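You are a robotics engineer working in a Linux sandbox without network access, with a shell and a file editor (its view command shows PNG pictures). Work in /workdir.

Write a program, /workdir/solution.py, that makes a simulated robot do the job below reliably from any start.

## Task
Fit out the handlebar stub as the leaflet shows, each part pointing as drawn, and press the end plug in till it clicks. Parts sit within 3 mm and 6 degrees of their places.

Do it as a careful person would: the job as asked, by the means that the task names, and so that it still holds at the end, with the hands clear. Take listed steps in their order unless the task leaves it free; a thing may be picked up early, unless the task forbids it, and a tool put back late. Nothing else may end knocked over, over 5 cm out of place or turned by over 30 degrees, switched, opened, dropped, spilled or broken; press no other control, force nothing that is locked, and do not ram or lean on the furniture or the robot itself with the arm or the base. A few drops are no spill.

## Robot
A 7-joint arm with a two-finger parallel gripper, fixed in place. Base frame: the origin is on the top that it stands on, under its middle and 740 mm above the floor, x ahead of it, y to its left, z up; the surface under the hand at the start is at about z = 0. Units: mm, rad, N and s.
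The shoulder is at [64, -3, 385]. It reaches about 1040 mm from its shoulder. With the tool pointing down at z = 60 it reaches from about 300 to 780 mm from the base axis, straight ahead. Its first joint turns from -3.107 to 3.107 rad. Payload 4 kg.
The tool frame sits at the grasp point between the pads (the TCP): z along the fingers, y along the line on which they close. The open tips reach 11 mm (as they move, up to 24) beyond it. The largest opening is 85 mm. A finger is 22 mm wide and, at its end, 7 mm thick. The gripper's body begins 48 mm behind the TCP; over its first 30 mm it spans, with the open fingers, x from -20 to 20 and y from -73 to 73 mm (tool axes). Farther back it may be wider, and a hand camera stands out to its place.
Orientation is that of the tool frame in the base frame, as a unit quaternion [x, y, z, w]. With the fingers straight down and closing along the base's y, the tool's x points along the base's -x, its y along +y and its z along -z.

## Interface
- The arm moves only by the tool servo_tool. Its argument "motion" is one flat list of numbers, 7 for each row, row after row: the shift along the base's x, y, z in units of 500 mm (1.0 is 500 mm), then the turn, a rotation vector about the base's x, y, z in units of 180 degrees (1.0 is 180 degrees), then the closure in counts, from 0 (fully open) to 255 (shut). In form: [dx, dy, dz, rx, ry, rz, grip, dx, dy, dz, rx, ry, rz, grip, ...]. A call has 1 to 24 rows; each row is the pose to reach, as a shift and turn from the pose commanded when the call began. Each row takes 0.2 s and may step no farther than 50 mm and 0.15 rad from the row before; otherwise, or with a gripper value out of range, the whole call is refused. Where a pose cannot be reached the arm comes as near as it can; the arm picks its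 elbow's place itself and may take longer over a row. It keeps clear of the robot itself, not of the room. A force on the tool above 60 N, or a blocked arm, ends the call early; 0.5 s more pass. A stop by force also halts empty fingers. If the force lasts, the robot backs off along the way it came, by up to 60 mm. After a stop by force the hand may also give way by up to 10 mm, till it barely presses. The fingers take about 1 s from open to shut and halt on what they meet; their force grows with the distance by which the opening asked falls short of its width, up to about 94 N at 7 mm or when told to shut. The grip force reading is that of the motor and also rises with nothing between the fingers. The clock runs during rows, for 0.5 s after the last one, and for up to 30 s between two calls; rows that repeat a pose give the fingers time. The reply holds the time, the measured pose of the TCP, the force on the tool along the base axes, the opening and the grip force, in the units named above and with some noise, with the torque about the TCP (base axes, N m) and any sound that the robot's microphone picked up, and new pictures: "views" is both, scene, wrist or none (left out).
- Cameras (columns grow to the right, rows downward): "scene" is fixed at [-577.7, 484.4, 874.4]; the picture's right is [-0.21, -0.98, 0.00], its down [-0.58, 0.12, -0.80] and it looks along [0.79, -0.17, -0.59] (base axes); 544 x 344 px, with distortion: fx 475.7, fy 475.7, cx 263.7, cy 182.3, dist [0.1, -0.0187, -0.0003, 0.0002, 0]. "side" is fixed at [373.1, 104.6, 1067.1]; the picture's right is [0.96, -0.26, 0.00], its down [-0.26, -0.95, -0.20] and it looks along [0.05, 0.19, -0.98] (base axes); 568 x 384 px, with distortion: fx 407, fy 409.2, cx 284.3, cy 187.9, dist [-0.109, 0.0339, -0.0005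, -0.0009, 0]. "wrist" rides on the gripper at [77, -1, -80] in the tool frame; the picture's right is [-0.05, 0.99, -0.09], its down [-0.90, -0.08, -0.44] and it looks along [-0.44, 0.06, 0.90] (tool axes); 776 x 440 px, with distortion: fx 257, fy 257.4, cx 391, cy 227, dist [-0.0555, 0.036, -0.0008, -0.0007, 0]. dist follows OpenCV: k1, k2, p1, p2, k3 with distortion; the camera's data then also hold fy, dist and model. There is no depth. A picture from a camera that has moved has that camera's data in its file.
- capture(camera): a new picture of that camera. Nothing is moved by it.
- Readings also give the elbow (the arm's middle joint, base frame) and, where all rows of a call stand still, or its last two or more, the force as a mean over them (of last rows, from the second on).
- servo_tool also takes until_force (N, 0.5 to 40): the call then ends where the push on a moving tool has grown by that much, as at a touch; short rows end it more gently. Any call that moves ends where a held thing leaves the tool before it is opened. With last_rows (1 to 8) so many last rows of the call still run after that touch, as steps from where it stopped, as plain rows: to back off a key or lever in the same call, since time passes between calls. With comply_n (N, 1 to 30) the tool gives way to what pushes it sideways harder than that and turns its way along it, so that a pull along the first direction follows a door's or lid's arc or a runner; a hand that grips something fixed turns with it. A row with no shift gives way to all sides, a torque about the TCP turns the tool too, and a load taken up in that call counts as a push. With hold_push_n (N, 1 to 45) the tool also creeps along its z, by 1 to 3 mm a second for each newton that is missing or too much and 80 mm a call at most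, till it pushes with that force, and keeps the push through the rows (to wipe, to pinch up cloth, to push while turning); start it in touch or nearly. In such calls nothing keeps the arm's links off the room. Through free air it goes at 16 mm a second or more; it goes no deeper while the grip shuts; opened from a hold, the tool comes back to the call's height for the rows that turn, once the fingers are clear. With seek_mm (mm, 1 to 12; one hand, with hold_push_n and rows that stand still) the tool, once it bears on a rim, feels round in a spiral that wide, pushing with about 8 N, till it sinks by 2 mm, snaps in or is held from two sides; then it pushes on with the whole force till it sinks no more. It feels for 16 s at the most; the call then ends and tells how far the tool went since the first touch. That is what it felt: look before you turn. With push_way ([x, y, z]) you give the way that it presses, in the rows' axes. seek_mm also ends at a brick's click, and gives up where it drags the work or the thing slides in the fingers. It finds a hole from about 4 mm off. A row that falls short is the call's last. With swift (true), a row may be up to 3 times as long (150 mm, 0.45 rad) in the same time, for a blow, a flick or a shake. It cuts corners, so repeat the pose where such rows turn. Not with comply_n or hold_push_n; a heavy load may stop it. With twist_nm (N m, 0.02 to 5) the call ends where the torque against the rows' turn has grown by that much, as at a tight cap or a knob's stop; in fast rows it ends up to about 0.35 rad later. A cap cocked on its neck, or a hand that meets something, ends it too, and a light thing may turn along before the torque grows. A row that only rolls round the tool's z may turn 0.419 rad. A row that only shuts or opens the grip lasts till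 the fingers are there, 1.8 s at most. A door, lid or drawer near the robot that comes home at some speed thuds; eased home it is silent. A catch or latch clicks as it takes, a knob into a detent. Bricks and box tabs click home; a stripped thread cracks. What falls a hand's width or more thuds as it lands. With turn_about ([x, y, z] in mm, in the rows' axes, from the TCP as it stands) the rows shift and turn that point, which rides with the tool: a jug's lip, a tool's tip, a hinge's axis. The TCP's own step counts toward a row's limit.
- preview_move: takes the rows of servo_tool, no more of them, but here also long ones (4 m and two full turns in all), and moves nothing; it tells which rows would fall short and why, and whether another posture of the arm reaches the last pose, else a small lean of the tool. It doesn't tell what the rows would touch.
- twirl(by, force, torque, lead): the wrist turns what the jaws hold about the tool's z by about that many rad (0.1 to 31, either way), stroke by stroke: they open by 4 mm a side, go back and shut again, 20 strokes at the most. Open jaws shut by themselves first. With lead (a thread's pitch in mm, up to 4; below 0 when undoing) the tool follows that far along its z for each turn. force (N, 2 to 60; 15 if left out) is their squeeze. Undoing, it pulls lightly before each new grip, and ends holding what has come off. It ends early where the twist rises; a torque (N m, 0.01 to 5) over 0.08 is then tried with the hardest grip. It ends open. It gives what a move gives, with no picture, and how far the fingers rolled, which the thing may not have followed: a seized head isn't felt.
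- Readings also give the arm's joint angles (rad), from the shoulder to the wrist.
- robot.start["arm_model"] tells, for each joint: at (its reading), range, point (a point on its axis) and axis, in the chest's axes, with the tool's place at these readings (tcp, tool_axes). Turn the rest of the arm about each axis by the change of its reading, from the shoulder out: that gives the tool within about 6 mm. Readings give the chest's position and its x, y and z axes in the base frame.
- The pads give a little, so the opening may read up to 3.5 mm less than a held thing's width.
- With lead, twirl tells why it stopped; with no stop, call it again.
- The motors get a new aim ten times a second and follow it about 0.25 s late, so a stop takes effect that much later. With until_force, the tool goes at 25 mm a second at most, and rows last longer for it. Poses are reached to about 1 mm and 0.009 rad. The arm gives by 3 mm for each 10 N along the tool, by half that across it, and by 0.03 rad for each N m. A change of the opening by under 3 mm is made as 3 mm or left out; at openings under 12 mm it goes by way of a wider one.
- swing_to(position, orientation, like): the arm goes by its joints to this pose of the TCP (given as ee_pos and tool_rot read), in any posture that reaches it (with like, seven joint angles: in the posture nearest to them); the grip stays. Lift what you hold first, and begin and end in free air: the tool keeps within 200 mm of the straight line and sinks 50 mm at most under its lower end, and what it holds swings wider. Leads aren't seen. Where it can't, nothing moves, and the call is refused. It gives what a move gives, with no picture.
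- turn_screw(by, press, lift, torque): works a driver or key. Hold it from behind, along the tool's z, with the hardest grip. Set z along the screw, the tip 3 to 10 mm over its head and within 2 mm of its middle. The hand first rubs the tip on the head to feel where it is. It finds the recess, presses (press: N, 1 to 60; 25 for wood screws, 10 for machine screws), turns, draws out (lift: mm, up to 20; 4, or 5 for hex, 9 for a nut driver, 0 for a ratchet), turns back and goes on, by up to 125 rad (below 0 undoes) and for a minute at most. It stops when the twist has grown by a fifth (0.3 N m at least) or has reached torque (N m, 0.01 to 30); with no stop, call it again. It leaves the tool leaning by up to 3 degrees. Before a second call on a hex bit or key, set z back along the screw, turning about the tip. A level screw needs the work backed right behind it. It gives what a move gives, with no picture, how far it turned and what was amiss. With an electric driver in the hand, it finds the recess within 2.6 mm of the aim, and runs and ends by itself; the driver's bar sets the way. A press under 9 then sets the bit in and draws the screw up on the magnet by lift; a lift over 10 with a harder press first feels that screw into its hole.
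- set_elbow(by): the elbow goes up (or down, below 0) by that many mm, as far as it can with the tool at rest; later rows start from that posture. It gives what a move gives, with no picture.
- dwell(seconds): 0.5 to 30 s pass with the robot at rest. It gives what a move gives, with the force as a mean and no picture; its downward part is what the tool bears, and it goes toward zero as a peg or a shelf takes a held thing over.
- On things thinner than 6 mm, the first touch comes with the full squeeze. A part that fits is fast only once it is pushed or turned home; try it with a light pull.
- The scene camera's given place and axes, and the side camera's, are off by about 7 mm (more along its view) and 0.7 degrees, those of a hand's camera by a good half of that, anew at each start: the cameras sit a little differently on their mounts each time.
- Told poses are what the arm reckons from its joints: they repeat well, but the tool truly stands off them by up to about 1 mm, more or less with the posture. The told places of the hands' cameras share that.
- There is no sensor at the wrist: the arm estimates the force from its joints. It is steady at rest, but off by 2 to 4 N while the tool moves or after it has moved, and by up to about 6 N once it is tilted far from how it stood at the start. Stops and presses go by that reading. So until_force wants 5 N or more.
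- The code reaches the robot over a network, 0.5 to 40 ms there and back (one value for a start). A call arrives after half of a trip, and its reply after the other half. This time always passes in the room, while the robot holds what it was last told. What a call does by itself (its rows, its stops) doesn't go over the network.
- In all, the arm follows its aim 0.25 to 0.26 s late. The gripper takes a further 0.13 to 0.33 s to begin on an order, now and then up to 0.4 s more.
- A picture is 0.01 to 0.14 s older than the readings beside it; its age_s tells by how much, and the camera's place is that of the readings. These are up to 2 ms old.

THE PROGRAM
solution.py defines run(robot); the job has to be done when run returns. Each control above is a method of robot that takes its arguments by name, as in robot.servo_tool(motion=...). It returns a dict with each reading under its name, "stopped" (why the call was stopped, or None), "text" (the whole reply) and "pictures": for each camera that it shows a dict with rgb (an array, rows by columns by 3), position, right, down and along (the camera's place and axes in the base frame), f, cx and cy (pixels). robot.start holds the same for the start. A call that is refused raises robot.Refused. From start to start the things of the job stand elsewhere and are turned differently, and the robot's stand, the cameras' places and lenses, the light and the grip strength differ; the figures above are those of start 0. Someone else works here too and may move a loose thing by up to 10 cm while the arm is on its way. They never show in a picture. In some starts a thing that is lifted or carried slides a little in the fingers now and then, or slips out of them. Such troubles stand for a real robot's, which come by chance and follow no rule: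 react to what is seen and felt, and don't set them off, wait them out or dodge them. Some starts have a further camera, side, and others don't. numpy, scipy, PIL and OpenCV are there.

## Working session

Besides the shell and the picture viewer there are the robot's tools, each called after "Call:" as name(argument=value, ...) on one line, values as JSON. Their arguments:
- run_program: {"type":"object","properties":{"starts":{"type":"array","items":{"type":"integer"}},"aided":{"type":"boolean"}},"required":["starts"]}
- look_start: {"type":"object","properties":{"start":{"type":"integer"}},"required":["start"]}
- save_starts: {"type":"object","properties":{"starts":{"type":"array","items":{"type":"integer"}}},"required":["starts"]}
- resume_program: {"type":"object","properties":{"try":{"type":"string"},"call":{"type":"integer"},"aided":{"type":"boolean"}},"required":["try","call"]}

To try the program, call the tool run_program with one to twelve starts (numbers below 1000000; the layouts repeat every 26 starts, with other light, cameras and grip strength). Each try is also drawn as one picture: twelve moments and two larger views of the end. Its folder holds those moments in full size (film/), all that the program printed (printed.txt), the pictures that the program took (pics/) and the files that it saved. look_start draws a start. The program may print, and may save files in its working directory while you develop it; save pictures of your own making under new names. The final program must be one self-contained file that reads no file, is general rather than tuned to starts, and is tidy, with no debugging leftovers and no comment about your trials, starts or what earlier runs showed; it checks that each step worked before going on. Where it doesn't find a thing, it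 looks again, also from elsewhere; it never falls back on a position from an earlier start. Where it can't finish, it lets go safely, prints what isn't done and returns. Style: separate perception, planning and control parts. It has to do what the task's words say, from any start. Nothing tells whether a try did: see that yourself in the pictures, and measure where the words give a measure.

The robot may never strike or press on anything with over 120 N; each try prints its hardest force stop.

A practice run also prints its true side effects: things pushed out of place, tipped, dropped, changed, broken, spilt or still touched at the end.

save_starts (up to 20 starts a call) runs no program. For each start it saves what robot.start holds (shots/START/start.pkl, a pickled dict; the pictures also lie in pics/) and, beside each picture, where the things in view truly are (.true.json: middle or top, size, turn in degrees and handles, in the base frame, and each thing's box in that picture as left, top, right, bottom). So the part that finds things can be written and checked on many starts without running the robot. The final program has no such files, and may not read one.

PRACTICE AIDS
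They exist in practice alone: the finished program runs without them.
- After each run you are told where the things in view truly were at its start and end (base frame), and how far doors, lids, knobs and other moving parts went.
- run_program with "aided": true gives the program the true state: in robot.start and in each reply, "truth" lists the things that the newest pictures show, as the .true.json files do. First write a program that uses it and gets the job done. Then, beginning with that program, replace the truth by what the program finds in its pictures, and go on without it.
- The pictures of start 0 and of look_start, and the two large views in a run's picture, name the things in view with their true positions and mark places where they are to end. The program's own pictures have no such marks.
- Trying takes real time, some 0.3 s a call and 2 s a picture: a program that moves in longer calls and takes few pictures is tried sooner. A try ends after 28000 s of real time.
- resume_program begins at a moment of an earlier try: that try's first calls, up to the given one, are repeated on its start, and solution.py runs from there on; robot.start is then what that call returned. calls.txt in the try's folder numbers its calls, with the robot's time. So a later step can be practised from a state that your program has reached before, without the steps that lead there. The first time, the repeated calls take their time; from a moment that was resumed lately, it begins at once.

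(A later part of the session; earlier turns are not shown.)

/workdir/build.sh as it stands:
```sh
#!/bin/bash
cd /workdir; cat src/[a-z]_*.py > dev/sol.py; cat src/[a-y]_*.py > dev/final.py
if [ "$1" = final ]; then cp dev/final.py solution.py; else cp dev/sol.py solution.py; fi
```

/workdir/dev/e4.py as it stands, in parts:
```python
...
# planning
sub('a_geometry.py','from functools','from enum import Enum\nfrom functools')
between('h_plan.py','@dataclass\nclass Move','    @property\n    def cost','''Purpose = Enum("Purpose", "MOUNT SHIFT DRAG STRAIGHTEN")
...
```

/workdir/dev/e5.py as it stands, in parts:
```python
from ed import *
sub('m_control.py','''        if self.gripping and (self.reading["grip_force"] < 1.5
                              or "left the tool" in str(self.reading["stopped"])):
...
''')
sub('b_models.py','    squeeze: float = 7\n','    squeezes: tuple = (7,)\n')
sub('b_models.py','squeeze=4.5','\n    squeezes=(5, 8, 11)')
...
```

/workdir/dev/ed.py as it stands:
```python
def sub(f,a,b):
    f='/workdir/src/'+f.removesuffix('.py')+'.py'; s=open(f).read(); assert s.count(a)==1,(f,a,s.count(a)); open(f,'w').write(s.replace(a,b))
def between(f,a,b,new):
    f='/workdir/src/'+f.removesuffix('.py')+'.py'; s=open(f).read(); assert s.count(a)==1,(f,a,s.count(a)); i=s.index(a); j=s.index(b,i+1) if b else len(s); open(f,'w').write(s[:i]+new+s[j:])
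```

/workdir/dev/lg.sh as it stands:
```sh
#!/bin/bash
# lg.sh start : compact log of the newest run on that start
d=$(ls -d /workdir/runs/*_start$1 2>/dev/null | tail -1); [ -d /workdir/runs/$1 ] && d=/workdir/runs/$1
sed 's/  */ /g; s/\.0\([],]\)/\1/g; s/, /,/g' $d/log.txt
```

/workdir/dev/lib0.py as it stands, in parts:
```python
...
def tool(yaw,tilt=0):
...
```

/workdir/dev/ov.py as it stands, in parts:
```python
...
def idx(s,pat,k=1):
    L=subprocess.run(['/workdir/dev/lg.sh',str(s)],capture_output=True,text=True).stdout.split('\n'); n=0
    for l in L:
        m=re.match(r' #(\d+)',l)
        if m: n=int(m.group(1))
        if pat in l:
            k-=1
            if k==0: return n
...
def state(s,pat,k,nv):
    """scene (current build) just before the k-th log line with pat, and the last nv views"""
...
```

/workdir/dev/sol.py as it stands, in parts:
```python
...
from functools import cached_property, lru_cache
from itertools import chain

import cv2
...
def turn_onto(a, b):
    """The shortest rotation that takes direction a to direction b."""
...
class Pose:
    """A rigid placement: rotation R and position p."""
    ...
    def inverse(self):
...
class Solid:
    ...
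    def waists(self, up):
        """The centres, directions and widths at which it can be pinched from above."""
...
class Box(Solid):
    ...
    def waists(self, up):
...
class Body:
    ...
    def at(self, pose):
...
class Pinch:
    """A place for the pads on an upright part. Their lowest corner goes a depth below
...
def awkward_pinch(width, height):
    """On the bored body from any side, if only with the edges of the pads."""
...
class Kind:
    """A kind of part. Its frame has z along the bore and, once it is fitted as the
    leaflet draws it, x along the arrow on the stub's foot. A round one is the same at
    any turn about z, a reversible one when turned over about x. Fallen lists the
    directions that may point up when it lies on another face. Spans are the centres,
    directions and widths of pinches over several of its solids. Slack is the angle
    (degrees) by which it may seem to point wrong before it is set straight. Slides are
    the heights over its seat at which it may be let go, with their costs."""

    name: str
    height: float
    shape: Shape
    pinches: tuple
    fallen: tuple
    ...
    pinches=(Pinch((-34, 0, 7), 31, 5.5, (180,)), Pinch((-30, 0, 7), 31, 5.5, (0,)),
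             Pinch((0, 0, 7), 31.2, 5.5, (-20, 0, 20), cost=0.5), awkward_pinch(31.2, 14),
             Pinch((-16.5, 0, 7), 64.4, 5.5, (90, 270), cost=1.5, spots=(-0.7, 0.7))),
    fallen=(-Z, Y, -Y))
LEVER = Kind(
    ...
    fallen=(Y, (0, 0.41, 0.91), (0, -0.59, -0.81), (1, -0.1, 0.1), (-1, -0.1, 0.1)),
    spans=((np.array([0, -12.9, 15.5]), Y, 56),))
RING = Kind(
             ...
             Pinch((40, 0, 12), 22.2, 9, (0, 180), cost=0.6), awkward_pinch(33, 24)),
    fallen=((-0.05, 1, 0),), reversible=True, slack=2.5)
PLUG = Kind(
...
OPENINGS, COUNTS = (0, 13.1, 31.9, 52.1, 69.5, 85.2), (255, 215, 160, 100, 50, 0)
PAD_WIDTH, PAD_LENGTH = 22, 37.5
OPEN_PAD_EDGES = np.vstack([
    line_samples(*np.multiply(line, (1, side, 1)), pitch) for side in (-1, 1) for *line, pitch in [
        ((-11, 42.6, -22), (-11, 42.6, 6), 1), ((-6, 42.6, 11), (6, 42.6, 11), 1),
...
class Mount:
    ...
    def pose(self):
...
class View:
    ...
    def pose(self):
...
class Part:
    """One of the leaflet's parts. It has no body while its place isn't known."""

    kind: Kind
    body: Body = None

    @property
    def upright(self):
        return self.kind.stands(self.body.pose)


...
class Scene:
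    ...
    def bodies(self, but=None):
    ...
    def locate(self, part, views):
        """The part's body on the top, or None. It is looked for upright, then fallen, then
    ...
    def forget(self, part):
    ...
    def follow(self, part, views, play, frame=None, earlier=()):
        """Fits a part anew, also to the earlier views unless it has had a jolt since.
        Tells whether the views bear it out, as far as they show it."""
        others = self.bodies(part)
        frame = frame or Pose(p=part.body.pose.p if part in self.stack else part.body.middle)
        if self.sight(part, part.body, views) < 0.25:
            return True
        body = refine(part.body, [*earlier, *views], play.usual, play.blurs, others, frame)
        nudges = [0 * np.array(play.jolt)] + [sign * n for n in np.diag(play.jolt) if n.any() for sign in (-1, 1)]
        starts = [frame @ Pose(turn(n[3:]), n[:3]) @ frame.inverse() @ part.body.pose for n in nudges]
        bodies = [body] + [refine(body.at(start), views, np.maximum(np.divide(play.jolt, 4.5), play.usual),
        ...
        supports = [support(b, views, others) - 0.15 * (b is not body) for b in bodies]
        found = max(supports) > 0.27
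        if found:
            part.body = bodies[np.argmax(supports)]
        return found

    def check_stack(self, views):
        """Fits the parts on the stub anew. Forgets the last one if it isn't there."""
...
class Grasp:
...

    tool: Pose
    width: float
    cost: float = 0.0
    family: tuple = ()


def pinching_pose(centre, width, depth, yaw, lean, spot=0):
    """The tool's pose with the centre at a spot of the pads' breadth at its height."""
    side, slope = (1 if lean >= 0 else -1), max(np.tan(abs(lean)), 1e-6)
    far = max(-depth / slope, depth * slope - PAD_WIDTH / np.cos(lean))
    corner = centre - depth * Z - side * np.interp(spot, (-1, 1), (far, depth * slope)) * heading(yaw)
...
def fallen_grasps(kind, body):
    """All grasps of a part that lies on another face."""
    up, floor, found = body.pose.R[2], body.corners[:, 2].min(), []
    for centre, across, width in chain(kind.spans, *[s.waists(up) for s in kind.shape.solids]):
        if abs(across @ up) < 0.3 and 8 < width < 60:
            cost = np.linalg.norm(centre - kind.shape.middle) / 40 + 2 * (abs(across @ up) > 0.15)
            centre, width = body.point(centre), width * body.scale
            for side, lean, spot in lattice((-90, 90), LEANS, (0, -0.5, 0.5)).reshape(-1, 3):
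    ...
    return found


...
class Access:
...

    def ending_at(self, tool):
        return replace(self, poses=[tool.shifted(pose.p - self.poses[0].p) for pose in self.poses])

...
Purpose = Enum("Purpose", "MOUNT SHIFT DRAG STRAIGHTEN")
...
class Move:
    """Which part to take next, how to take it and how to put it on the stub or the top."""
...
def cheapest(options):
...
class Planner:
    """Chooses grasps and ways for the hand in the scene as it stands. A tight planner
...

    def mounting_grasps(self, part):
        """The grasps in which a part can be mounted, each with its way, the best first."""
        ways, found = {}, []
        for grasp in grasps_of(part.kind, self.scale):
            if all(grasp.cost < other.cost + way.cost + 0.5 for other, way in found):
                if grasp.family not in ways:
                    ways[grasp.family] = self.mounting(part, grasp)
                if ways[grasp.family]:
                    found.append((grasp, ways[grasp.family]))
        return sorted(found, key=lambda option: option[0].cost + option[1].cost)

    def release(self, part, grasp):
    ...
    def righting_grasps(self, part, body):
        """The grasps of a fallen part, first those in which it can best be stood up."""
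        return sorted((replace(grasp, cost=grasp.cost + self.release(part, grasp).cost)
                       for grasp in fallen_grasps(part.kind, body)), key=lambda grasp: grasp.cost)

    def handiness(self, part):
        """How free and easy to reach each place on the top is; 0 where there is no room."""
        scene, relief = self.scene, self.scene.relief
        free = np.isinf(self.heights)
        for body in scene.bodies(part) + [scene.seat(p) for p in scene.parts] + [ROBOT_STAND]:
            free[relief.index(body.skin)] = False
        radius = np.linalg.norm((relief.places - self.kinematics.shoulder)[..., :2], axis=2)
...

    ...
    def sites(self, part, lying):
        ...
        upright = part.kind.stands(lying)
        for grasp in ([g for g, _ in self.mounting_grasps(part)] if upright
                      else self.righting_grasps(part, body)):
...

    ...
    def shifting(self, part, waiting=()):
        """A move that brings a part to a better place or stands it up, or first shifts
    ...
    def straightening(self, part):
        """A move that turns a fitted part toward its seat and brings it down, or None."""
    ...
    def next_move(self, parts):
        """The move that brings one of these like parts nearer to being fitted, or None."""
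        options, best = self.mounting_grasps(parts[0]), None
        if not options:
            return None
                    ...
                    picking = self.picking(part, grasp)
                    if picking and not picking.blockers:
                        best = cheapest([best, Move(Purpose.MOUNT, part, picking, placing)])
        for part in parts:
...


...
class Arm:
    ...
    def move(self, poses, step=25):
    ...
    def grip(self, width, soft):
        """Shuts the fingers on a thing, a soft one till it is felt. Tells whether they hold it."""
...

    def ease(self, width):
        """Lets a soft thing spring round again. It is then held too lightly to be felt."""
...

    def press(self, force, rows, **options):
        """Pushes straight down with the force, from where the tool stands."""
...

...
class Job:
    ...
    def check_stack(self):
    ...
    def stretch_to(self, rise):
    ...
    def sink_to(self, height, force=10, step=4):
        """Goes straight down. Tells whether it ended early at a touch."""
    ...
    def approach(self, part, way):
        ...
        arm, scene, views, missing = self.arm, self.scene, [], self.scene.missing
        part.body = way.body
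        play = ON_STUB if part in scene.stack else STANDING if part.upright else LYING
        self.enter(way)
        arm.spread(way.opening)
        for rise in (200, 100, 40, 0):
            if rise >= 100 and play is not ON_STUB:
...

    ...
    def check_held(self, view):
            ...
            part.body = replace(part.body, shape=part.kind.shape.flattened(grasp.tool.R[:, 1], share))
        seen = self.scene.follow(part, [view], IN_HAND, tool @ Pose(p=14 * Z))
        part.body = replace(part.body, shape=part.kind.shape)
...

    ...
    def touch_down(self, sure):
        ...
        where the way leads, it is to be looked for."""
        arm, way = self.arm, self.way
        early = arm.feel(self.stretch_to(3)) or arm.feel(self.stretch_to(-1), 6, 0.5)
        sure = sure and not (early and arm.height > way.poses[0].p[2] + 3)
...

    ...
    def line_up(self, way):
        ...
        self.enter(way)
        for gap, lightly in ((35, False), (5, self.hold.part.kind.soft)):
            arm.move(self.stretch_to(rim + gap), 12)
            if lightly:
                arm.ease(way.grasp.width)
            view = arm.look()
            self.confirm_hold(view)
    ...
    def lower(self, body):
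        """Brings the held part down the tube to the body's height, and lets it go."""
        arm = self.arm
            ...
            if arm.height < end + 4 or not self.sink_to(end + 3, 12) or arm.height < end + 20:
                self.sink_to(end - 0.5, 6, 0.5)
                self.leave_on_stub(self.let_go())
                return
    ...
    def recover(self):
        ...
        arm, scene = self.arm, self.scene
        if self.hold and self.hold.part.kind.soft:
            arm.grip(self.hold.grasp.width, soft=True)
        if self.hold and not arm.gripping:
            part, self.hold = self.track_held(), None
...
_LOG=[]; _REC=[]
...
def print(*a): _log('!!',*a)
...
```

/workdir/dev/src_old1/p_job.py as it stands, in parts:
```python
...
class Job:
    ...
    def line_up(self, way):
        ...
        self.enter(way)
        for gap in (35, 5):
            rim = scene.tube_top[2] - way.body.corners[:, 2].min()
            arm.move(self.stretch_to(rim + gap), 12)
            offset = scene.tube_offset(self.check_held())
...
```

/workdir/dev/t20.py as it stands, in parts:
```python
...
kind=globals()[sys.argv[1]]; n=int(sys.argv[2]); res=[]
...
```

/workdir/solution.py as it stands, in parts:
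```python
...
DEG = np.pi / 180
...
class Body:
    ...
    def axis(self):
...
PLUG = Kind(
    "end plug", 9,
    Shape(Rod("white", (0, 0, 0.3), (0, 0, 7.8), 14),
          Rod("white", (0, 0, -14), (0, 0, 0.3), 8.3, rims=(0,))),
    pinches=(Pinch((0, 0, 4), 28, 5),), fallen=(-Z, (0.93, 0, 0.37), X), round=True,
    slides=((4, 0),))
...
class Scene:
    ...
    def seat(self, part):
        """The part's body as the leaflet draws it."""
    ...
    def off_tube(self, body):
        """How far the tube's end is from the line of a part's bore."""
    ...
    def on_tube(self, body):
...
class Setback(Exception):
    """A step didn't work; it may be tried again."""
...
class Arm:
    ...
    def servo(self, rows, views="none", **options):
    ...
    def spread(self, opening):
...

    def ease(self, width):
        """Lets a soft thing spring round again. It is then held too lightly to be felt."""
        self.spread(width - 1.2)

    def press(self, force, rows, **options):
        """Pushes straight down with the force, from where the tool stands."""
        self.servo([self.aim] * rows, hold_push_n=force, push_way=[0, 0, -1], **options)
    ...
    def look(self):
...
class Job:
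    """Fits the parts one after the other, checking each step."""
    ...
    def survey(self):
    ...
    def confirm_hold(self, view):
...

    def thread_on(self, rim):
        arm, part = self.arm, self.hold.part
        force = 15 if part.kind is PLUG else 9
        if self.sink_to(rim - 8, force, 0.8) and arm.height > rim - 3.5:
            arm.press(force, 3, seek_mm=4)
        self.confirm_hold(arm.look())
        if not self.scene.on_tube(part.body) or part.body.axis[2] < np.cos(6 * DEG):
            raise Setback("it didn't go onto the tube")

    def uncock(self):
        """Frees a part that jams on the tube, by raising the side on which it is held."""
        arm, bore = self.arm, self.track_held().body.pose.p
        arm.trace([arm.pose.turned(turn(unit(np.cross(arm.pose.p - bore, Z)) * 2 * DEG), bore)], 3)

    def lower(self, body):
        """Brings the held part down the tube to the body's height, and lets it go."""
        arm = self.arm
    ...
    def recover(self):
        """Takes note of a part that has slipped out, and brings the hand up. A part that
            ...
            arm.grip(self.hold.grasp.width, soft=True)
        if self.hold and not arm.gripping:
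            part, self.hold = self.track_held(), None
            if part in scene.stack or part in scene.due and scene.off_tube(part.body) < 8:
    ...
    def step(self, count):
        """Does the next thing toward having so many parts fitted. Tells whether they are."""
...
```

```bash
cd /workdir && cat > /tmp/e.py <<'E'
import sys; sys.path.insert(0,'/workdir/dev')
from ed import *
between('m_control','    def ease(','    def press(','')
sub('p_job','''        for gap, lightly in ((35, False), (5, self.hold.part.kind.soft)):
            arm.move(self.stretch_to(rim + gap), 12)
            if lightly:
                arm.ease(way.grasp.width)
''','''        for gap in (35, 5):
            arm.move(self.stretch_to(rim + gap), 12)
''')
sub('p_job','''        if self.hold and self.hold.part.kind.soft:
            arm.grip(self.hold.grasp.width, soft=True)
''','')
sub('p_job','''        """Brings the held part down the tube to the body's height, and lets it go."""''','''        """Brings the held part down the tube and lets it go just over the body's place,
        since a push would turn the loose parts below."""''')
sub('p_job','''                self.sink_to(end - 0.5, 6, 0.5)
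''','')
sub('h_plan','''                if ways[grasp.family]:
                    found.append((grasp, ways[grasp.family]))
        return sorted(found, key=lambda option: option[0].cost + option[1].cost)''','''                if ways[grasp.family]:
                    found.append(ways[grasp.family].in_grasp(grasp))
        return sorted(found, key=lambda way: way.grasp.cost + way.cost)''')
sub('h_plan','''    def mounting_grasps(self, part):
        """The grasps in which a part can be mounted, each with its way, the best first."""''','''    def mountings(self, part):
        """The ways to mount a part in its better grasps, the best first."""''')
sub('h_plan','''grasp.cost < other.cost + way.cost + 0.5 for other, way in found''','''grasp.cost < way.grasp.cost + way.cost + 0.5 for way in found''')
sub('h_plan','[g for g, _ in self.mounting_grasps(part)]','[way.grasp for way in self.mountings(part)]')
between('h_plan','''        options, best = self.mounting_grasps(parts[0]), None''','''                    if picking and not picking.blockers:
                        best = cheapest([best, Move(Purpose.MOUNT''','''        placings, best = self.mountings(parts[0]), None
        if not placings:
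            return None
        if placings[0].blockers:
            return self.shifting(placings[0].blockers[0])
        for placing in placings:
            for part in parts:
                promising = not best or placing.grasp.cost + placing.cost < best.cost
                if part.upright and promising and not placing.blockers:
                    picking = self.picking(part, placing.grasp)
''')
sub('h_plan','''    def ending_at(self, tool):''','''    def in_grasp(self, grasp):
        return replace(self, grasp=grasp, body=self.body.at(self.poses[0] @ grasp.tool.inverse()))

    def ending_at(self, tool):''')
sub('b_models','''             Pinch((0, 0, 7), 31.2, 5.5, (-20, 0, 20), cost=0.5), awkward_pinch(31.2, 14),
''','''             Pinch((0, 0, 7), 31.2, 5.5, (-20, 0, 20), cost=0.5), awkward_pinch(31.2, 14),
             Pinch((-42, 0, 7), 31, 5.5, (180,), cost=0.8, spots=(0, -0.6, 0.6)),
''')
E
python /tmp/e.py && ./build.sh && grep -n "mounting_grasps" src/* dev/t11.py dev/t20.py; cd dev; cat > t30.py <<'E'
from ov import *
for s,k in((17,1),(14,2)):
    N,sc,V=state(s,'STRAIGHTEN gear',k,3); sc.check_stack(V); P=N.Planner(sc,sc.hand,sc.kin)
    for part in sc.stack:
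        if not part.kind.round: P.straightening(part); print(len(sc.stack),N._LOG[-1][:100])
E
timeout 500 python t30.py; cd ..; dev/lg.sh 16 | grep -E "PLAN|!!|locate|follow hand bar" | awk '/PLAN bell/{f=1} f' | grep -v "grip\|ring" | cut -c1-190
```

```text
dev/t11.py:9:            if mv is None: out.append(f'NO PLAN {kind.name} {len(P.mounting_grasps(part))}'); break
4 PLAN gear shifter stub [((-42, 0, 7), 20, 180, 0) open 37 n2 c0.20 at [519.0, 256.0, 13.0] tilt 0] [
4 PLAN brake lever stub [((53, 0, 90), -10, 180, 0) open 18 n2 c0.24 at [519.0, 256.0, 25.0] tilt 1] [
4 PLAN bell stub [((0, -25, 21.4), 30, 270, 0) open 41 n2 c0.20 at [519.0, 256.0, 40.0] tilt 0] [((0, 
7 PLAN gear shifter stub [((-42, 0, 7), 30, 180, 0) open 38 n2 c0.20 at [455.0, 220.0, 12.0] tilt 0] [
7 PLAN NONE 7.1s
7 PLAN NONE 6.2s
7 PLAN bar end stub [((0, 0, 12), 0, 160, 0) open 40 n2 c0.20 at [456.0, 220.0, 159.0] tilt 0] [((0, 0
PLAN bell DRAG [[-3,-12,14] w53 lean -25 open 71 n3 c0.00 at [379,789,-5] tilt 0] [[-3,-12,14] w53 lean -25 open 71 n2 c0.00 at [439,685,-5] tilt 0] 3.2s
PLAN bell DRAG [[-7,-6,13] w47 lean -15 open 65 n3 c0.00 at [439,685,-5] tilt 0] [[-7,-6,13] w47 lean -15 open 65 n2 c0.00 at [499,581,-5] tilt 0] 4.1s
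!! Step 3,bell: the fingers didn't get hold of it.
 locate bell [436.1,691.2,-4.7] yaw -71.8 up [-0,0,1] 0.6 0.7s | err [1.1,-1,-0.8] yaw -0.8 tilt 0/0
PLAN bell stub [((0,-25,21.4),30,270,0) open 52 n2 c1.40 at [436,691,-5] tilt 0] [((0,-25,21.4),30,270,0) open 43 n2 c0.20 at [187,524,45] tilt 0] 2.6s
PLAN bar end stub [((0,0,12),0,160,0) open 50 n2 c0.00 at [256,349,-5] tilt 0] [((0,0,12),0,160,0) open 41 n2 c0.20 at [187,524,168] tilt 0] 0.6s
!! Step 7,bar end: it slipped out of the fingers.
 locate bar end [258.8,298.8,11.2] yaw 67.8 up [-0.04,1,0.01] 0.73 1.4s | err [1.9,0.7,2.4] yaw -0.2 tilt 89/90
PLAN bar end SHIFT [[63,5,12] w21 lean 20 open 39 n2 c2.06 at [259,299,11] tilt 89] [[63,5,12] w21 lean 59 open 30 n3 c0.65 at [401,349,3] tilt 30] 6.5s
 follow hand bar end d [-0,0,-0.2] rot [0,-0.1,0] sup 0.58>0.60 | err [1.1,0.8,-2.1] yaw 0.2 tilt 30/30
 locate bar end [410.3,355.7,11.4] yaw 118.9 up [-0.04,1,0] 0.74 1.4s | err [0,1.6,2.4] yaw -0.1 tilt 90/90
PLAN bar end SHIFT [[63,5,12] w21 lean -20 open 39 n2 c2.05 at [410,356,11] tilt 90] [[63,5,12] w21 lean -60 open 30 n3 c0.66 at [401,349,3] tilt 30] 4.2s
 follow hand bar end d [0.1,-0.2,-0] rot [0,0,-0] sup 0.62>0.68 | err [-0.6,1.8,-1.4] yaw -1.4 tilt 30/31
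 locate bar end [413.4,353.2,11.3] yaw 120.6 up [-0.04,1,-0] 0.74 1.5s | err [-0.3,0.8,2.3] yaw -0.4 tilt 90/90
PLAN bar end SHIFT [[63,-5,12] w21 lean -20 open 39 n2 c2.06 at [433,365,11] tilt 90] [[63,-5,12] w21 lean -60 open 30 n3 c0.56 at [378,437,3] tilt 30] 5.4s
 follow hand bar end d [-0.4,1,4.1] rot [-3,1.3,-0.7] sup 0.32>0.63 | err [-1.4,-0.3,-2] yaw 1.9 tilt 28/150
!! Step 7,bar end: it slid in the fingers.
 follow hand bar end d [-0,-0.1,-0.1] rot [0,0,-0] sup 0.62>0.62 | err [-0.8,-0,-2.2] yaw 2.1 tilt 30/148
 locate bar end [409.6,436.9,11.2] yaw -88.0 up [-0.04,1,-0] 0.74 1.5s | err [0.4,0.9,2.1] yaw -0.0 tilt 90/90
PLAN bar end SHIFT [[63,-5,12] w21 lean -20 open 39 n2 c2.06 at [387,436,11] tilt 90] [[63,-5,12] w21 lean -60 open 30 n3 c0.56 at [378,437,3] tilt 30] 4.2s
!! Step 7,bar end: it slipped out of the fingers.
 locate bar end [407,438.7,-4.7] yaw -88.4 up [0,0,1] 0.71 0.8s | err [0,1,-0.2] yaw -0.4 tilt 0/1
PLAN bar end stub [((0,0,12),0,160,0) open 50 n2 c0.00 at [407,439,-5] tilt 0] [((0,0,12),0,160,0) open 41 n2 c0.20 at [187,524,168] tilt 0] 0.3s
 follow hand bar end d [-0.2,0,-0.1] rot [0,-0,0] sup 0.44>0.50 | err [1.6,2.7,0.8] yaw 0.9 tilt 0/1
 follow hand bar end d [-0,-0,-0] rot [-0,-0,0] sup 0.53>0.53 | err [1.7,2.9,0.4] yaw 1.0 tilt 0/1
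 follow hand bar end d [0,0.1,0] rot [-0,0,-0] sup 0.49>0.51 | err [1.9,2.8,0.5] yaw 1.0 tilt 0/1
PLAN end plug stub [((0,0,4),5,0,0) open 45 n2 c0.10 at [304,527,9] tilt 0] [((0,0,4),5,0,0) open 36 n2 c0.20 at [187,524,197] tilt 0] 0.5s
!! Step 8,end plug: it slid in the fingers.
!! Step 8,end plug: it slid in the fingers.
!! Step 8,end plug: it slid in the fingers.
!! All parts are fitted and the plug has clicked.
```

```bash
cd /workdir && sed -i 's/mounting_grasps/mountings/' dev/t11.py && cat > /tmp/e.py <<'E'
import sys; sys.path.insert(0,'/workdir/dev')
from ed import *
sub('b_models','''    fallen=((-0.05, 1, 0),), reversible=True, slack=2.5)''','''    fallen=((-0.05, 1, 0),), spans=(((0, 13.5, 12), Z, 24), ((0, -13.5, 12), Z, 24)),
    reversible=True, slack=2.5)''')
sub('b_models','(np.array([0, -12.9, 15.5]), Y, 56)','((0, -12.9, 15.5), Y, 56)')
sub('b_models','''Spans are the centres,
    directions and widths of pinches over several of its solids. Slack is the angle''','''Spans are the centres,
    directions and widths of the pinches that then suit it best. Slack is the angle''')
sub('h_plan','''    for centre, across, width in chain(kind.spans, *[s.waists(up) for s in kind.shape.solids]):
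        if abs(across @ up) < 0.3 and 8 < width < 60:
            cost = np.linalg.norm(centre - kind.shape.middle) / 40 + 2 * (abs(across @ up) > 0.15)
''','''    waists = [waist for solid in kind.shape.solids for waist in solid.waists(up)]
    for i, (centre, across, width) in enumerate([*waists, *kind.spans]):
        if abs(across @ up) < 0.3 and 8 < width < 60:
            cost = np.linalg.norm(centre - kind.shape.middle) / 40 if i < len(waists) else -1
            cost += 2 * (abs(across @ up) > 0.15)
''')
sub('a_geometry','from itertools import chain\n','')
between('h_plan','''        """The grasps of a fallen part, first those''','    def handiness','''        """The grasps of a fallen part, first those in which it can best be stood up.
        Spots at which that has been tried before come later."""
        def cost(grasp):
            tries = sum(np.linalg.norm(grasp.spot - other.spot) < 15 for other in part.tried)
            return grasp.cost + self.release(part, grasp).cost + tries

        return sorted((replace(grasp, cost=cost(grasp)) for grasp in fallen_grasps(part.kind, body)),
                      key=lambda grasp: grasp.cost)

''')
sub('h_plan','''    family: tuple = ()

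''','''    family: tuple = ()

    @property
    def spot(self):
        return self.tool(PAD_MIDDLE.p)

''')
sub('b_models','PAD_WIDTH, PAD_LENGTH = 22, 37.5\n','PAD_WIDTH, PAD_LENGTH = 22, 37.5\nPAD_MIDDLE = Pose(p=14 * Z)\n')
sub('p_job','tool @ Pose(p=14 * Z)','tool @ PAD_MIDDLE')
sub('f_scene','''    """One of the leaflet's parts. It has no body while its place isn't known."""

    kind: Kind
    body: Body = None
''','''    """One of the leaflet's parts. It has no body while its place isn't known. Tried
    are the grasps in which it has been let go in order to stand it up."""

    kind: Kind
    body: Body = None
    tried: tuple = ()
''')
sub('p_job','''        arm, way = self.arm, self.way
        early =''','''        arm, way, grasp = self.arm, self.way, self.hold.grasp
        early =''')
sub('p_job','''            part.body = way.body
        else:
            self.scene.forget(part)
''','''            part.body = way.body
        else:
            part.tried += (grasp,)
            self.scene.forget(part)
''')
E
python /tmp/e.py && ./build.sh; cd dev; cat > t30.py <<'E'
from ov import *
N,sc,V=state(16,'PLAN bar end SHIFT',1,4); part=sc.parts[6]; part.body=sc.locate(part,V); P=N.Planner(sc,sc.hand,sc.kin)
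for i in range(3):
    m=P.next_move([part]); print(N._LOG[-1]); part.tried+=(m.picking.grasp,)
E
timeout 500 python t30.py; cd ..;  dev/lg.sh 16 | grep -E "follow hand end" | cut -c1-150
```

```text
PLAN bar end SHIFT [[-1.0, 16.0, 12.0] w23 lean -10 open 41 n2 c-0.02 at [259.0, 299.0, 11.0] tilt 89] [[-1.0, 16.0, 12.0] w23 lean -59 open 32 n3 c0.60 at [45.0, 527.0, 8.0] tilt 30] 7.3s
PLAN bar end SHIFT [[-1.0, 16.0, 12.0] w23 lean -10 open 41 n2 c0.98 at [259.0, 299.0, 11.0] tilt 89] [[-1.0, 16.0, 12.0] w23 lean -59 open 32 n3 c0.60 at [45.0, 527.0, 8.0] tilt 30] 3.7s
PLAN bar end SHIFT [[-1.0, 16.0, 12.0] w23 lean -10 open 41 n2 c1.98 at [259.0, 299.0, 11.0] tilt 89] [[-1.0, 16.0, 12.0] w23 lean -59 open 32 n3 c0.60 at [45.0, 527.0, 8.0] tilt 30] 3.9s
 follow hand end plug d [0.1,0,0.1] rot [-0,0,0] sup 0.39>0.42 | err [0.1,0.3,1.3] yaw 0.0 tilt 0/0
 follow hand end plug d [-0.5,0,1.9] rot [-0.8,-0.9,-8.5] sup 0.26>0.45 | err [0.2,-0.4,-0.4] yaw 0.0 tilt 1/0
 follow hand end plug d [0.5,0.1,2.8] rot [-0.7,1.4,-8.6] sup 0.07>0.52 | err [0.3,-0.5,-0.9] yaw 0.0 tilt 1/1
 follow hand end plug d [-0,-0,-0] rot [0,-0,-0] sup 0.53>0.54 | err [-0.1,-0,-1] yaw 0.0 tilt 0/0
 follow hand end plug d [-0,0,0] rot [-0,0,0] sup 0.54>0.54 | err [0.6,-0.4,-0.2] yaw 0.0 tilt 0/0
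 follow hand end plug d [0.1,0,0.1] rot [-0,0,0] sup 0.52>0.55 | err [-0.3,0.1,-0.2] yaw 0.0 tilt 0/1
```

```bash
cd /workdir && cat > /tmp/e.py <<'E'
import sys; sys.path.insert(0,'/workdir/dev')
from ed import *
sub('f_scene','''        found = max(supports) > 0.27
        if found:
            part.body = bodies[np.argmax(supports)]
        return found
''','''        if max(supports) < 0.27:
            return False
        body = bodies[np.argmax(supports)]
        unspun = Pose(turn_onto(part.body.axis, body.axis) @ part.body.pose.R, body.pose.p)
        part.body = body.at(unspun) if part.kind.round else body
        return True
''')
E
python /tmp/e.py && ./build.sh
```

```text
(no output)
```

Call:
run_program(starts=[18,19,20,21], aided=true)

```text
start 18: the program ran to its end; ended at 1584 s after 684 calls; force stops 0; side effects: none; picture: runs/023_start18/film.png
truly, at the start (base frame, mm): gear shifter middle [429.0, 142.0, -3.0], turned 25.0 degrees; brake lever middle [662.0, 149.0, 42.0], turned 164.0 degrees; brass bell middle [537.0, 269.0, 10.0], turned 21.0 degrees; lock ring middle [704.0, 386.0, -4.0], turned 11.0 degrees; rubber grip middle [342.0, 249.0, 37.0], turned 107.0 degrees; lock ring middle [338.0, 328.0, -4.0], turned -78.0 degrees; blue bar end middle [800.0, 218.0, 2.0], turned -53.0 degrees; end plug middle [296.0, 67.0, 2.0], turned 56.0 degrees; brass thumb nut middle [169.0, 229.0, 103.0], turned 2.0 degrees; clamping flange middle [169.0, 229.0, 89.0], turned 2.0 degrees; felt wheel middle [169.0, 229.0, 76.0], turned 2.0 degrees
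truly, at the end (base frame, mm): gear shifter middle [431.0, 247.0, 19.0], turned 2.0 degrees; brake lever middle [480.0, 248.0, 77.0], turned 1.0 degrees; brass bell middle [459.0, 235.0, 61.0], turned 2.0 degrees; lock ring middle [459.0, 248.0, 59.0], turned -164.0 degrees; rubber grip middle [566.0, 48.0, 37.0], turned 76.0 degrees; lock ring middle [338.0, 328.0, -4.0], turned -78.0 degrees; blue bar end middle [800.0, 218.0, 2.0], turned -53.0 degrees; end plug middle [296.0, 67.0, 2.0], turned 56.0 degrees

start 19: the program ran to its end; ended at 1500 s after 673 calls; force stops 0; side effects: none; picture: runs/023_start19/film.png
truly, at the start (base frame, mm): gear shifter middle [438.0, 400.0, 2.0], turned 114.0 degrees; brake lever middle [481.0, 175.0, 50.0], turned 28.0 degrees; brass bell middle [684.0, 324.0, 16.0], turned 137.0 degrees; lock ring middle [555.0, 349.0, 0.0], turned 23.0 degrees; rubber grip middle [593.0, 193.0, 45.0], turned 165.0 degrees; lock ring middle [521.0, 108.0, 0.0], turned -130.0 degrees; blue bar end middle [327.0, 268.0, 7.0], turned -134.0 degrees; end plug middle [660.0, 201.0, 7.0], turned -128.0 degrees; brass thumb nut middle [196.0, 236.0, 106.0], turned 3.0 degrees; clamping flange middle [196.0, 236.0, 93.0], turned 3.0 degrees; felt wheel middle [196.0, 236.0, 79.0], turned 3.0 degrees; worn wheel middle [196.0, 236.0, 61.0], turned 3.0 degrees; handlebar leaflet middle [564.0, 570.0, 121.0], turned 2.0 degrees; arbor shaft middle [196.0, 236.0, 58.0], turned 3.0 degrees
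truly, at the end (base frame, mm): gear shifter middle [455.0, 260.0, 26.0], turned 3.0 degrees; brake lever middle [508.0, 263.0, 89.0], turned 4.0 degrees; brass bell middle [486.0, 248.0, 72.0], turned 4.0 degrees; lock ring middle [555.0, 349.0, 0.0], turned 23.0 degrees; rubber grip middle [594.0, 196.0, 45.0], turned 178.0 degrees; lock ring middle [485.0, 262.0, 70.0], turned 83.0 degrees; blue bar end middle [327.0, 268.0, 7.0], turned -134.0 degrees; end plug middle [660.0, 201.0, 7.0], turned -128.0 degrees

start 20: the program ran to its end; ended at 885 s after 378 calls; force stops 0; side effects: none; picture: runs/023_start20/film.png
truly, at the start (base frame, mm): gear shifter middle [707.0, -316.0, 2.0], turned 131.0 degrees; brake lever middle [510.0, -220.0, 47.0], turned 150.0 degrees; brass bell middle [523.0, -342.0, 15.0], turned 146.0 degrees; lock ring middle [403.0, -83.0, 0.0], turned -43.0 degrees; rubber grip middle [532.0, 32.0, 42.0], turned 148.0 degrees; lock ring middle [404.0, 58.0, 0.0], turned 151.0 degrees; blue bar end middle [633.0, -163.0, 7.0], turned 136.0 degrees; end plug middle [354.0, -197.0, 7.0], turned -107.0 degrees
truly, at the end (base frame, mm): gear shifter middle [466.0, -80.0, 24.0], turned -42.0 degrees; brake lever middle [502.0, -112.0, 82.0], turned -41.0 degrees; brass bell middle [478.0, -108.0, 66.0], turned -41.0 degrees; lock ring middle [487.0, -99.0, 63.0], turned 153.0 degrees; rubber grip middle [487.0, -99.0, 115.0], turned -177.0 degrees; lock ring middle [487.0, -99.0, 167.0], turned 154.0 degrees; blue bar end middle [520.0, -129.0, 183.0], turned -42.0 degrees; end plug middle [487.0, -99.0, 195.0], turned -73.0 degrees; brass thumb nut middle [264.0, 87.0, 102.0], turned -42.0 degrees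; clamping flange middle [264.0, 87.0, 90.0], turned -42.0 degrees; felt wheel middle [264.0, 87.0, 77.0], turned -42.0 degrees; worn wheel middle [264.0, 87.0, 59.0], turned -42.0 degrees; arbor shaft middle [264.0, 87.0, 56.0], turned -42.0 degrees; handlebar leaflet middle [779.0, 42.0, 124.0], turned -43.0 degrees

start 21: the program ran to its end; ended at 1049 s after 420 calls; force stops 0; side effects: none; picture: runs/023_start21/film.png
truly, at the start (base frame, mm): gear shifter middle [512.0, 561.0, 4.0], turned -67.0 degrees; brake lever middle [318.0, 493.0, 53.0], turned 145.0 degrees; brass bell middle [333.0, 592.0, 17.0], turned -93.0 degrees; lock ring middle [556.0, 446.0, 2.0], turned -74.0 degrees; rubber grip middle [359.0, 351.0, 48.0], turned -112.0 degrees; lock ring middle [498.0, 647.0, 2.0], turned -27.0 degrees; blue bar end middle [215.0, 434.0, 9.0], turned 117.0 degrees; end plug middle [477.0, 414.0, 9.0], turned -24.0 degrees; brass thumb nut middle [196.0, 330.0, 105.0], turned 42.0 degrees; clamping flange middle [196.0, 330.0, 93.0], turned 42.0 degrees; felt wheel middle [196.0, 330.0, 79.0], turned 42.0 degrees; worn wheel middle [196.0, 330.0, 61.0], turned 42.0 degrees; arbor shaft middle [196.0, 330.0, 59.0], turned 42.0 degrees
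truly, at the end (base frame, mm): gear shifter middle [383.0, 510.0, 28.0], turned 45.0 degrees; brake lever middle [421.0, 546.0, 92.0], turned 42.0 degrees; brass bell middle [414.0, 521.0, 73.0], turned 42.0 degrees; lock ring middle [404.0, 532.0, 71.0], turned -121.0 degrees; rubber grip middle [405.0, 532.0, 127.0], turned 102.0 degrees; lock ring middle [404.0, 532.0, 184.0], turned -74.0 degrees; blue bar end middle [441.0, 565.0, 202.0], turned 42.0 degrees; end plug middle [405.0, 532.0, 215.0], turned -12.0 degrees; brass thumb nut middle [196.0, 330.0, 105.0], turned 42.0 degrees; clamping flange middle [196.0, 330.0, 93.0], turned 42.0 degrees; felt wheel middle [196.0, 330.0, 79.0], turned 42.0 degrees; worn wheel middle [196.0, 330.0, 61.0], turned 42.0 degrees; arbor shaft middle [196.0, 330.0, 59.0], turned 42.0 degrees; handlebar leaflet middle [329.0, 807.0, 120.0], turned 44.0 degrees
```

```bash
cd /workdir && python dev/sm.py 023_
```

```text
023_start18 shifter:20, thud, !slipped out, shifter:20, lever:-10, bell DRAG 15, bell:30, ring:45, grip:0, !didn't go, !didn't go, !didn't go, !didn't go, grip>tip, grip:0, !didn't go, !didn't go, !didn't go, grip>tip, grip:0, !didn't go, !didn't go, !didn't go, !didn't go, grip:0, thud, !slipped out, thud, grip>tip, thud, !slipped out, grip>tip, grip:0, !didn't go, !didn't go, !didn't go, !didn't go, !too many tries, !the rubber grip, MB 579 cpu 180 | shifter 0.1/0.2(-0.0)/0.56 lever 0.0/-0.8(-0.1)/0.59 bell 0.1/0.9(0.7)/0.35 ring 0.0/-0.0/0.53
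023_start19 shifter DRAG 0, shifter:25, lever:20, STRAIGHTEN, shifter:25, bell DRAG 5, bell:45, ring:45, thud, !slipped out, ring:45, grip:15, !didn't go, !didn't go, !didn't go, grip:15, !didn't go, !didn't go, !didn't go, !didn't go, grip:15, !didn't go, !didn't go, !didn't go, grip:15, !didn't go, !didn't go, !didn't go, grip:15, !didn't go, !didn't go, !didn't go, grip:15, !didn't go, !didn't go, !didn't go, !too many tries, !the rubber grip, MB 606 cpu 165 | shifter 0.0/0.2(0.2)/0.55 lever -0.0/-0.1(-1.1)/0.59 bell 0.0/1.3(0.3)/0.24 ring 0.0/0.0/0.57
023_start20 shifter DRAG -5, shifter:25, lever:-10, bell:-35, seek, ring:45, grip:0, ring:0, end:0, !slid in, plug:0, snap, !All parts are, MB 499 cpu 94 | shifter 0.0/-0.0(0.2)/0.51 lever 0.1/0.1(-0.7)/0.46 bell 0.1/0.7(-0.1)/0.55 ring 0.1/0.0/0.42 grip 0.0/-0.0/0.69 end 0.6/0.1(0.3)/0.63 plug 0.1/-0.0/0.70
023_start21 shifter DRAG 0, shifter:25, lever DRAG -15, lever:5, bell DRAG 0, bell:30, ring:45, grip:20, ring:-15, end:0, plug:0, seek, snap, !All parts are, MB 500 cpu 116 | shifter 0.1/3.1(0.4)/0.57 lever 0.1/-0.6(-0.3)/0.61 bell 0.1/-0.6(-0.3)/0.52 ring 0.2/-0.0/0.30 grip -0.0/-0.0/0.70 end 1.0/0.2(0.5)/0.62 plug 0.6/-0.0/0.77
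```

```bash
cd /workdir && for s in 18 19 20 21; do echo == $s; dev/lg.sh $s | awk '/PLAN rubber/{f=1} f' | awk '/ rim /{f=1} f' | grep -v "swing ->" | sed 's/; the commanded.*//' | cut -c1-170 | head -11; done
```

```text
== 18
 rim 280.6 end [460.8,247.9,153]
 #256 651s servo 15r [0,0,-12] 9 -> [460.6,248.2,278.3] F [-0,0,4] w 22.8 1.5 stopped in row 11: the held thing left the tool
 #257 654s servo 9r [0.2,-0.3,-5.7] 9 -> [461.2,248.4,274] F [-0,-1,3] w 22.8 1.4 
 #258 654s servo 1r [0,0,0] -> [461,248.3,273.3] F [-0,-1,3] w 22.8 2.1 PIC 
 follow hand rubber grip d [0.3,0.2,-7.2] rot [-0.2,0.3,0] sup 0.34>0.69 | err [-1.5,-0.2,-2] yaw 0.0 tilt 0/1
!! Step 5,rubber grip: it didn't go onto the tube.
 #259 657s servo 6r [0.2,0.4,78] -> [461.2,248.6,351.2] F [1,0,-2] w 22.8 1.7 
 #261 659s servo 4r [0,0,-35] -> [460.8,248,308.2] F [-1,-0,-0] w 23.1 1.8 
 #262 660s servo 1r [0,0,0] -> [460.8,247.8,308.4] F [-1,-0,-0] w 22.8 1.8 PIC 
 follow hand rubber grip d [0,-0,-0] rot [0,0,-0] sup 0.66>0.66 | err [-1.9,-0.5,-1.8] yaw 0.0 tilt 0/1
 tube [-0.03,0.11,-0]
== 19
 rim 311.0 end [487.8,262.2,171.5]
 #310 753s servo 16r [0,0,-12] 9 -> [487.8,262,303.2] F [0,1,2] w 27.6 2.3 
 #311 754s servo 1r [0,0,0] -> [487.8,262,303.1] F [0,1,1] w 27.6 1.9 PIC 
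 follow hand rubber grip d [-2.4,-0.1,-6.8] rot [0,2.2,-0] sup 0.32>0.72 | err [-3.4,-0.5,-1.5] yaw 0.0 tilt 2/0
!! Step 5,rubber grip: it didn't go onto the tube.
 #312 756s servo 6r [0,-0.2,78] -> [487.9,262.2,380.8] F [0,0,-1] w 27.6 2.2 
 #314 761s servo 3r [0,0,-35] -> [487.5,268.5,338.5] F [-0,-0,-3] w 27.6 2.5 
 #315 762s servo 1r [0,0,0] -> [487.5,268.5,338.3] F [-0,0,-3] w 27.6 2.3 PIC 
 follow hand rubber grip d [0,-0.5,-0] rot [0.1,0,-0] sup 0.45>0.55 | err [-1.2,-3.3,-1] yaw 0.0 tilt 0/2
 tube [0.11,-0.05,-0]
 #316 763s servo 3r [0.3,-0.2,-30] -> [487.4,269,308.3] F [-1,0,-0] w 27.6 2.4 
== 20
 rim 289.2 end [487.9,-99.2,159.7]
 #224 555s servo 16r [0,0,-12] 9 -> [487.8,-99.5,281] F [-1,0,0] w 29.6 21.8 
 #225 556s servo 1r [0,0,0] -> [487.7,-99.4,281.3] F [-1,-0,1] w 29.6 22.0 PIC 
 follow hand rubber grip d [-0.6,-0,-0.9] rot [-0,0.7,-0] sup 0.48>0.70 | err [-0.6,0.8,-2] yaw 0.0 tilt 1/1
 #226 562s servo 24r [0,0,-95.5] 12 -> [487.6,-99.6,185.2] F [0,-0,-1] w 29.6 22.1 
 #227 564s servo 6r [0,0,-23.9] 12 -> [488,-99.6,161.7] F [0,0,-1] w 29.6 21.4 
 #228 565s servo 3r [0,0,0] -> [488,-99.6,161.7] F [0,0,-1] w 38.9 0.0 
 #229 568s servo 14r [0.1,-0.4,197.4] -> [487.9,-99.8,360] F [0,1,-1] w 38.9 0.1 
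 #230 570s servo 3r [0,0,0] -> [488.3,-99.5,359.5] F [0,-1,-2] w 84.8 0.0 
 #235 583s servo 1r [0,0,0] -> [428.5,-44.2,348.4] F [1,2,-2] w 84.8 0.1 PIC 
 #239 592s servo 1r [0,0,0] -> [564.6,-75.6,348.2] F [-0,2,-1] w 84.8 0.1 PIC 
== 21
 rim 315.9 end [400.3,534.2,174.4]
 #267 701s servo 16r [0,0,-12] 9 -> [399.9,534,307.3] F [-1,0,1] w 32.5 29.6 
 #268 701s servo 1r [0,0,0] -> [399.9,534.2,307.7] F [-1,0,0] w 32.5 30.1 PIC 
 follow hand rubber grip d [-1,0.3,-1.3] rot [-0.1,0.3,0.1] sup 0.48>0.69 | err [0.5,-0.8,-1.3] yaw 0.0 tilt 0/0
 #269 707s servo 24r [0,0,-93.3] 12 -> [400.1,534,214.2] F [-0,0,1] w 32.5 30.1 
 #270 710s servo 10r [0,0,-38.9] 12 -> [400.4,534.3,175.4] F [-2,-1,1] w 32.5 29.7 
 #271 711s servo 3r [0,0,0] -> [400.4,534.3,175.4] F [-2,-1,1] w 42.3 0.1 
 #272 715s servo 15r [0.1,0.1,210.1] -> [399.8,534.4,385] F [-1,-1,0] w 42.3 0.1 
 #273 717s servo 3r [0,0,0] -> [400,534.5,385.4] F [-1,-1,1] w 85.2 0.0 
 #276 722s servo 1r [0,0,0] -> [332.7,495.7,348.2] F [-1,-2,2] w 85.2 0.0 PIC 
 #280 731s servo 1r [0,0,0] -> [403.3,603.4,348.5] F [-2,-1,1] w 85.2 0.0 PIC 
```

```bash
cd /workdir && cat > /tmp/e.py <<'E'
import sys; sys.path.insert(0,'/workdir/dev')
from ed import *
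sub('m_control','''    def press(self''','''    def ease(self, width):
        """Lets a soft thing spring round again. It is then held too lightly to be felt."""
        self.spread(width - 1.3)
        self.servo([self.aim] * 3)

    def press(self''')
between('p_job','''    def thread_on(self, rim):''','''    def uncock''','''    def thread_on(self, rim):
        """Gets the held part onto the tube's end. A soft part that is squeezed too flat
        for that is eased while it rests there."""
        arm, scene, part = self.arm, self.scene, self.hold.part
        force = 15 if part.kind is PLUG else 9
        if self.sink_to(rim - 8, force, 0.8) and arm.height > rim - 3.5:
            arm.press(force, 3, seek_mm=4)
        self.confirm_hold(arm.look())
        if part.kind.soft and not scene.on_tube(part.body) and scene.off_tube(part.body) < 3:
            arm.ease(self.hold.grasp.width)
            self.sink_to(arm.height - 8, force, 0.8)
            self.confirm_hold(arm.look())
        if not scene.on_tube(part.body) or part.body.axis[2] < np.cos(6 * DEG):
            raise Setback("it didn't go onto the tube")

''')
sub('p_job','''        if self.hold and not arm.gripping:
''','''        if self.hold and self.hold.part.kind.soft:
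            arm.grip(self.hold.grasp.width, soft=True)
        if self.hold and not arm.gripping:
''')
E
python /tmp/e.py && ./build.sh && cat > dev/x_grip.py <<'E'

def _only(self):
    self.survey(); sc=self.scene
    for p in sc.parts[:4]: sc.stack.append(p); p.body=sc.seat(p)
    for _ in range(8):
        try:
            self.stack_checked=True
            if len(sc.stack)<5: self.step(5)
        except Setback as e: print(e)
    self.recover()
Job.run=_only
E
cat dev/x_grip.py >> solution.py
```

```text
(no output)
```

Call:
run_program(starts=[18,19,9,10], aided=true)

```text
start 18: the program ran to its end; ended at 351 s after 153 calls; force stops 0; side effects: none; picture: runs/024_start18/film.png
truly, at the start (base frame, mm): gear shifter middle [429.0, 142.0, -3.0], turned 25.0 degrees; brake lever middle [662.0, 149.0, 42.0], turned 164.0 degrees; brass bell middle [537.0, 269.0, 10.0], turned 21.0 degrees; lock ring middle [704.0, 386.0, -4.0], turned 11.0 degrees; rubber grip middle [342.0, 249.0, 37.0], turned 107.0 degrees; lock ring middle [338.0, 328.0, -4.0], turned -78.0 degrees; blue bar end middle [800.0, 218.0, 2.0], turned -53.0 degrees; end plug middle [296.0, 67.0, 2.0], turned 56.0 degrees; brass thumb nut middle [169.0, 229.0, 103.0], turned 2.0 degrees; clamping flange middle [169.0, 229.0, 89.0], turned 2.0 degrees; felt wheel middle [169.0, 229.0, 76.0], turned 2.0 degrees
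truly, at the end (base frame, mm):

start 19: the program ran to its end; ended at 522 s after 237 calls; force stops 0; side effects: none; picture: runs/024_start19/film.png
truly, at the start (base frame, mm): gear shifter middle [438.0, 400.0, 2.0], turned 114.0 degrees; brake lever middle [481.0, 175.0, 50.0], turned 28.0 degrees; brass bell middle [684.0, 324.0, 16.0], turned 137.0 degrees; lock ring middle [555.0, 349.0, 0.0], turned 23.0 degrees; rubber grip middle [593.0, 193.0, 45.0], turned 165.0 degrees; lock ring middle [521.0, 108.0, 0.0], turned -130.0 degrees; blue bar end middle [327.0, 268.0, 7.0], turned -134.0 degrees; end plug middle [660.0, 201.0, 7.0], turned -128.0 degrees; brass thumb nut middle [196.0, 236.0, 106.0], turned 3.0 degrees; clamping flange middle [196.0, 236.0, 93.0], turned 3.0 degrees; felt wheel middle [196.0, 236.0, 79.0], turned 3.0 degrees; worn wheel middle [196.0, 236.0, 61.0], turned 3.0 degrees; handlebar leaflet middle [564.0, 570.0, 121.0], turned 2.0 degrees; arbor shaft middle [196.0, 236.0, 58.0], turned 3.0 degrees
truly, at the end (base frame, mm): gear shifter middle [438.0, 400.0, 2.0], turned 114.0 degrees; brake lever middle [481.0, 175.0, 50.0], turned 28.0 degrees; brass bell middle [684.0, 324.0, 16.0], turned 137.0 degrees; lock ring middle [555.0, 349.0, 0.0], turned 23.0 degrees; rubber grip middle [623.0, 195.0, 11.0], turned -72.0 degrees; lock ring middle [521.0, 108.0, 0.0], turned -130.0 degrees; blue bar end middle [324.0, 269.0, 7.0], turned -136.0 degrees; end plug middle [668.0, 177.0, 7.0], turned -129.0 degrees; brass thumb nut middle [196.0, 236.0, 106.0], turned 3.0 degrees; clamping flange middle [196.0, 236.0, 93.0], turned 3.0 degrees; felt wheel middle [196.0, 236.0, 79.0], turned 3.0 degrees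; worn wheel middle [195.0, 236.0, 61.0], turned 3.0 degrees; handlebar leaflet middle [564.0, 570.0, 121.0], turned 2.0 degrees

start 9: the program ran to its end; ended at 271 s after 121 calls; force stops 0; side effects: none; picture: runs/024_start9/film.png
truly, at the start (base frame, mm): gear shifter middle [670.0, 9.0, -2.0], turned -61.0 degrees; brake lever middle [633.0, 224.0, 40.0], turned 163.0 degrees; brass bell middle [593.0, 85.0, 10.0], turned 94.0 degrees; lock ring middle [805.0, 149.0, -4.0], turned 159.0 degrees; rubber grip middle [436.0, 208.0, 36.0], turned 177.0 degrees; lock ring middle [375.0, 252.0, -4.0], turned -128.0 degrees; blue bar end middle [497.0, 290.0, 3.0], turned 49.0 degrees; end plug middle [377.0, 116.0, 2.0], turned -33.0 degrees
truly, at the end (base frame, mm): gear shifter middle [670.0, 9.0, -2.0], turned -61.0 degrees; brake lever middle [633.0, 224.0, 40.0], turned 163.0 degrees; brass bell middle [593.0, 85.0, 10.0], turned 94.0 degrees; lock ring middle [805.0, 149.0, -4.0], turned 159.0 degrees; rubber grip middle [492.0, 183.0, 56.0], turned -96.0 degrees; lock ring middle [375.0, 252.0, -4.0], turned -128.0 degrees; blue bar end middle [497.0, 290.0, 3.0], turned 49.0 degrees; end plug middle [377.0, 116.0, 2.0], turned -33.0 degrees; brass thumb nut middle [202.0, 177.0, 100.0], turned -1.0 degrees; clamping flange middle [202.0, 177.0, 87.0], turned -1.0 degrees; felt wheel middle [202.0, 177.0, 74.0], turned -1.0 degrees; worn wheel middle [202.0, 177.0, 56.0], turned -1.0 degrees; handlebar leaflet middle [642.0, 495.0, 124.0], turned -3.0 degrees

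start 10: the program ran to its end; ended at 377 s after 159 calls; force stops 0; side effects: none; picture: runs/024_start10/film.png
truly, at the start (base frame, mm): gear shifter middle [393.0, 158.0, 3.0], turned 2.0 degrees; brake lever middle [206.0, 405.0, 48.0], turned 97.0 degrees; brass bell middle [670.0, 459.0, 15.0], turned -60.0 degrees; lock ring middle [376.0, 457.0, 1.0], turned -9.0 degrees; rubber grip middle [318.0, 259.0, 44.0], turned -92.0 degrees; lock ring middle [491.0, 414.0, 1.0], turned -39.0 degrees; blue bar end middle [704.0, 301.0, 7.0], turned -62.0 degrees; end plug middle [331.0, 184.0, 7.0], turned 73.0 degrees
truly, at the end (base frame, mm): gear shifter middle [394.0, 157.0, 3.0], turned 4.0 degrees; brake lever middle [206.0, 405.0, 48.0], turned 97.0 degrees; brass bell middle [670.0, 459.0, 15.0], turned -60.0 degrees; lock ring middle [376.0, 457.0, 1.0], turned -9.0 degrees; rubber grip middle [404.0, 302.0, 66.0], turned 169.0 degrees; lock ring middle [491.0, 414.0, 1.0], turned -39.0 degrees; blue bar end middle [704.0, 301.0, 7.0], turned -62.0 degrees; end plug middle [320.0, 152.0, 7.0], turned 59.0 degrees; brass thumb nut middle [116.0, 271.0, 101.0], turned 4.0 degrees; clamping flange middle [116.0, 271.0, 89.0], turned 4.0 degrees; felt wheel middle [116.0, 271.0, 76.0], turned 4.0 degrees; worn wheel middle [116.0, 271.0, 59.0], turned 4.0 degrees; handlebar leaflet middle [496.0, 610.0, 127.0], turned 3.0 degrees; arbor shaft middle [116.0, 271.0, 56.0], turned 4.0 degrees
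```

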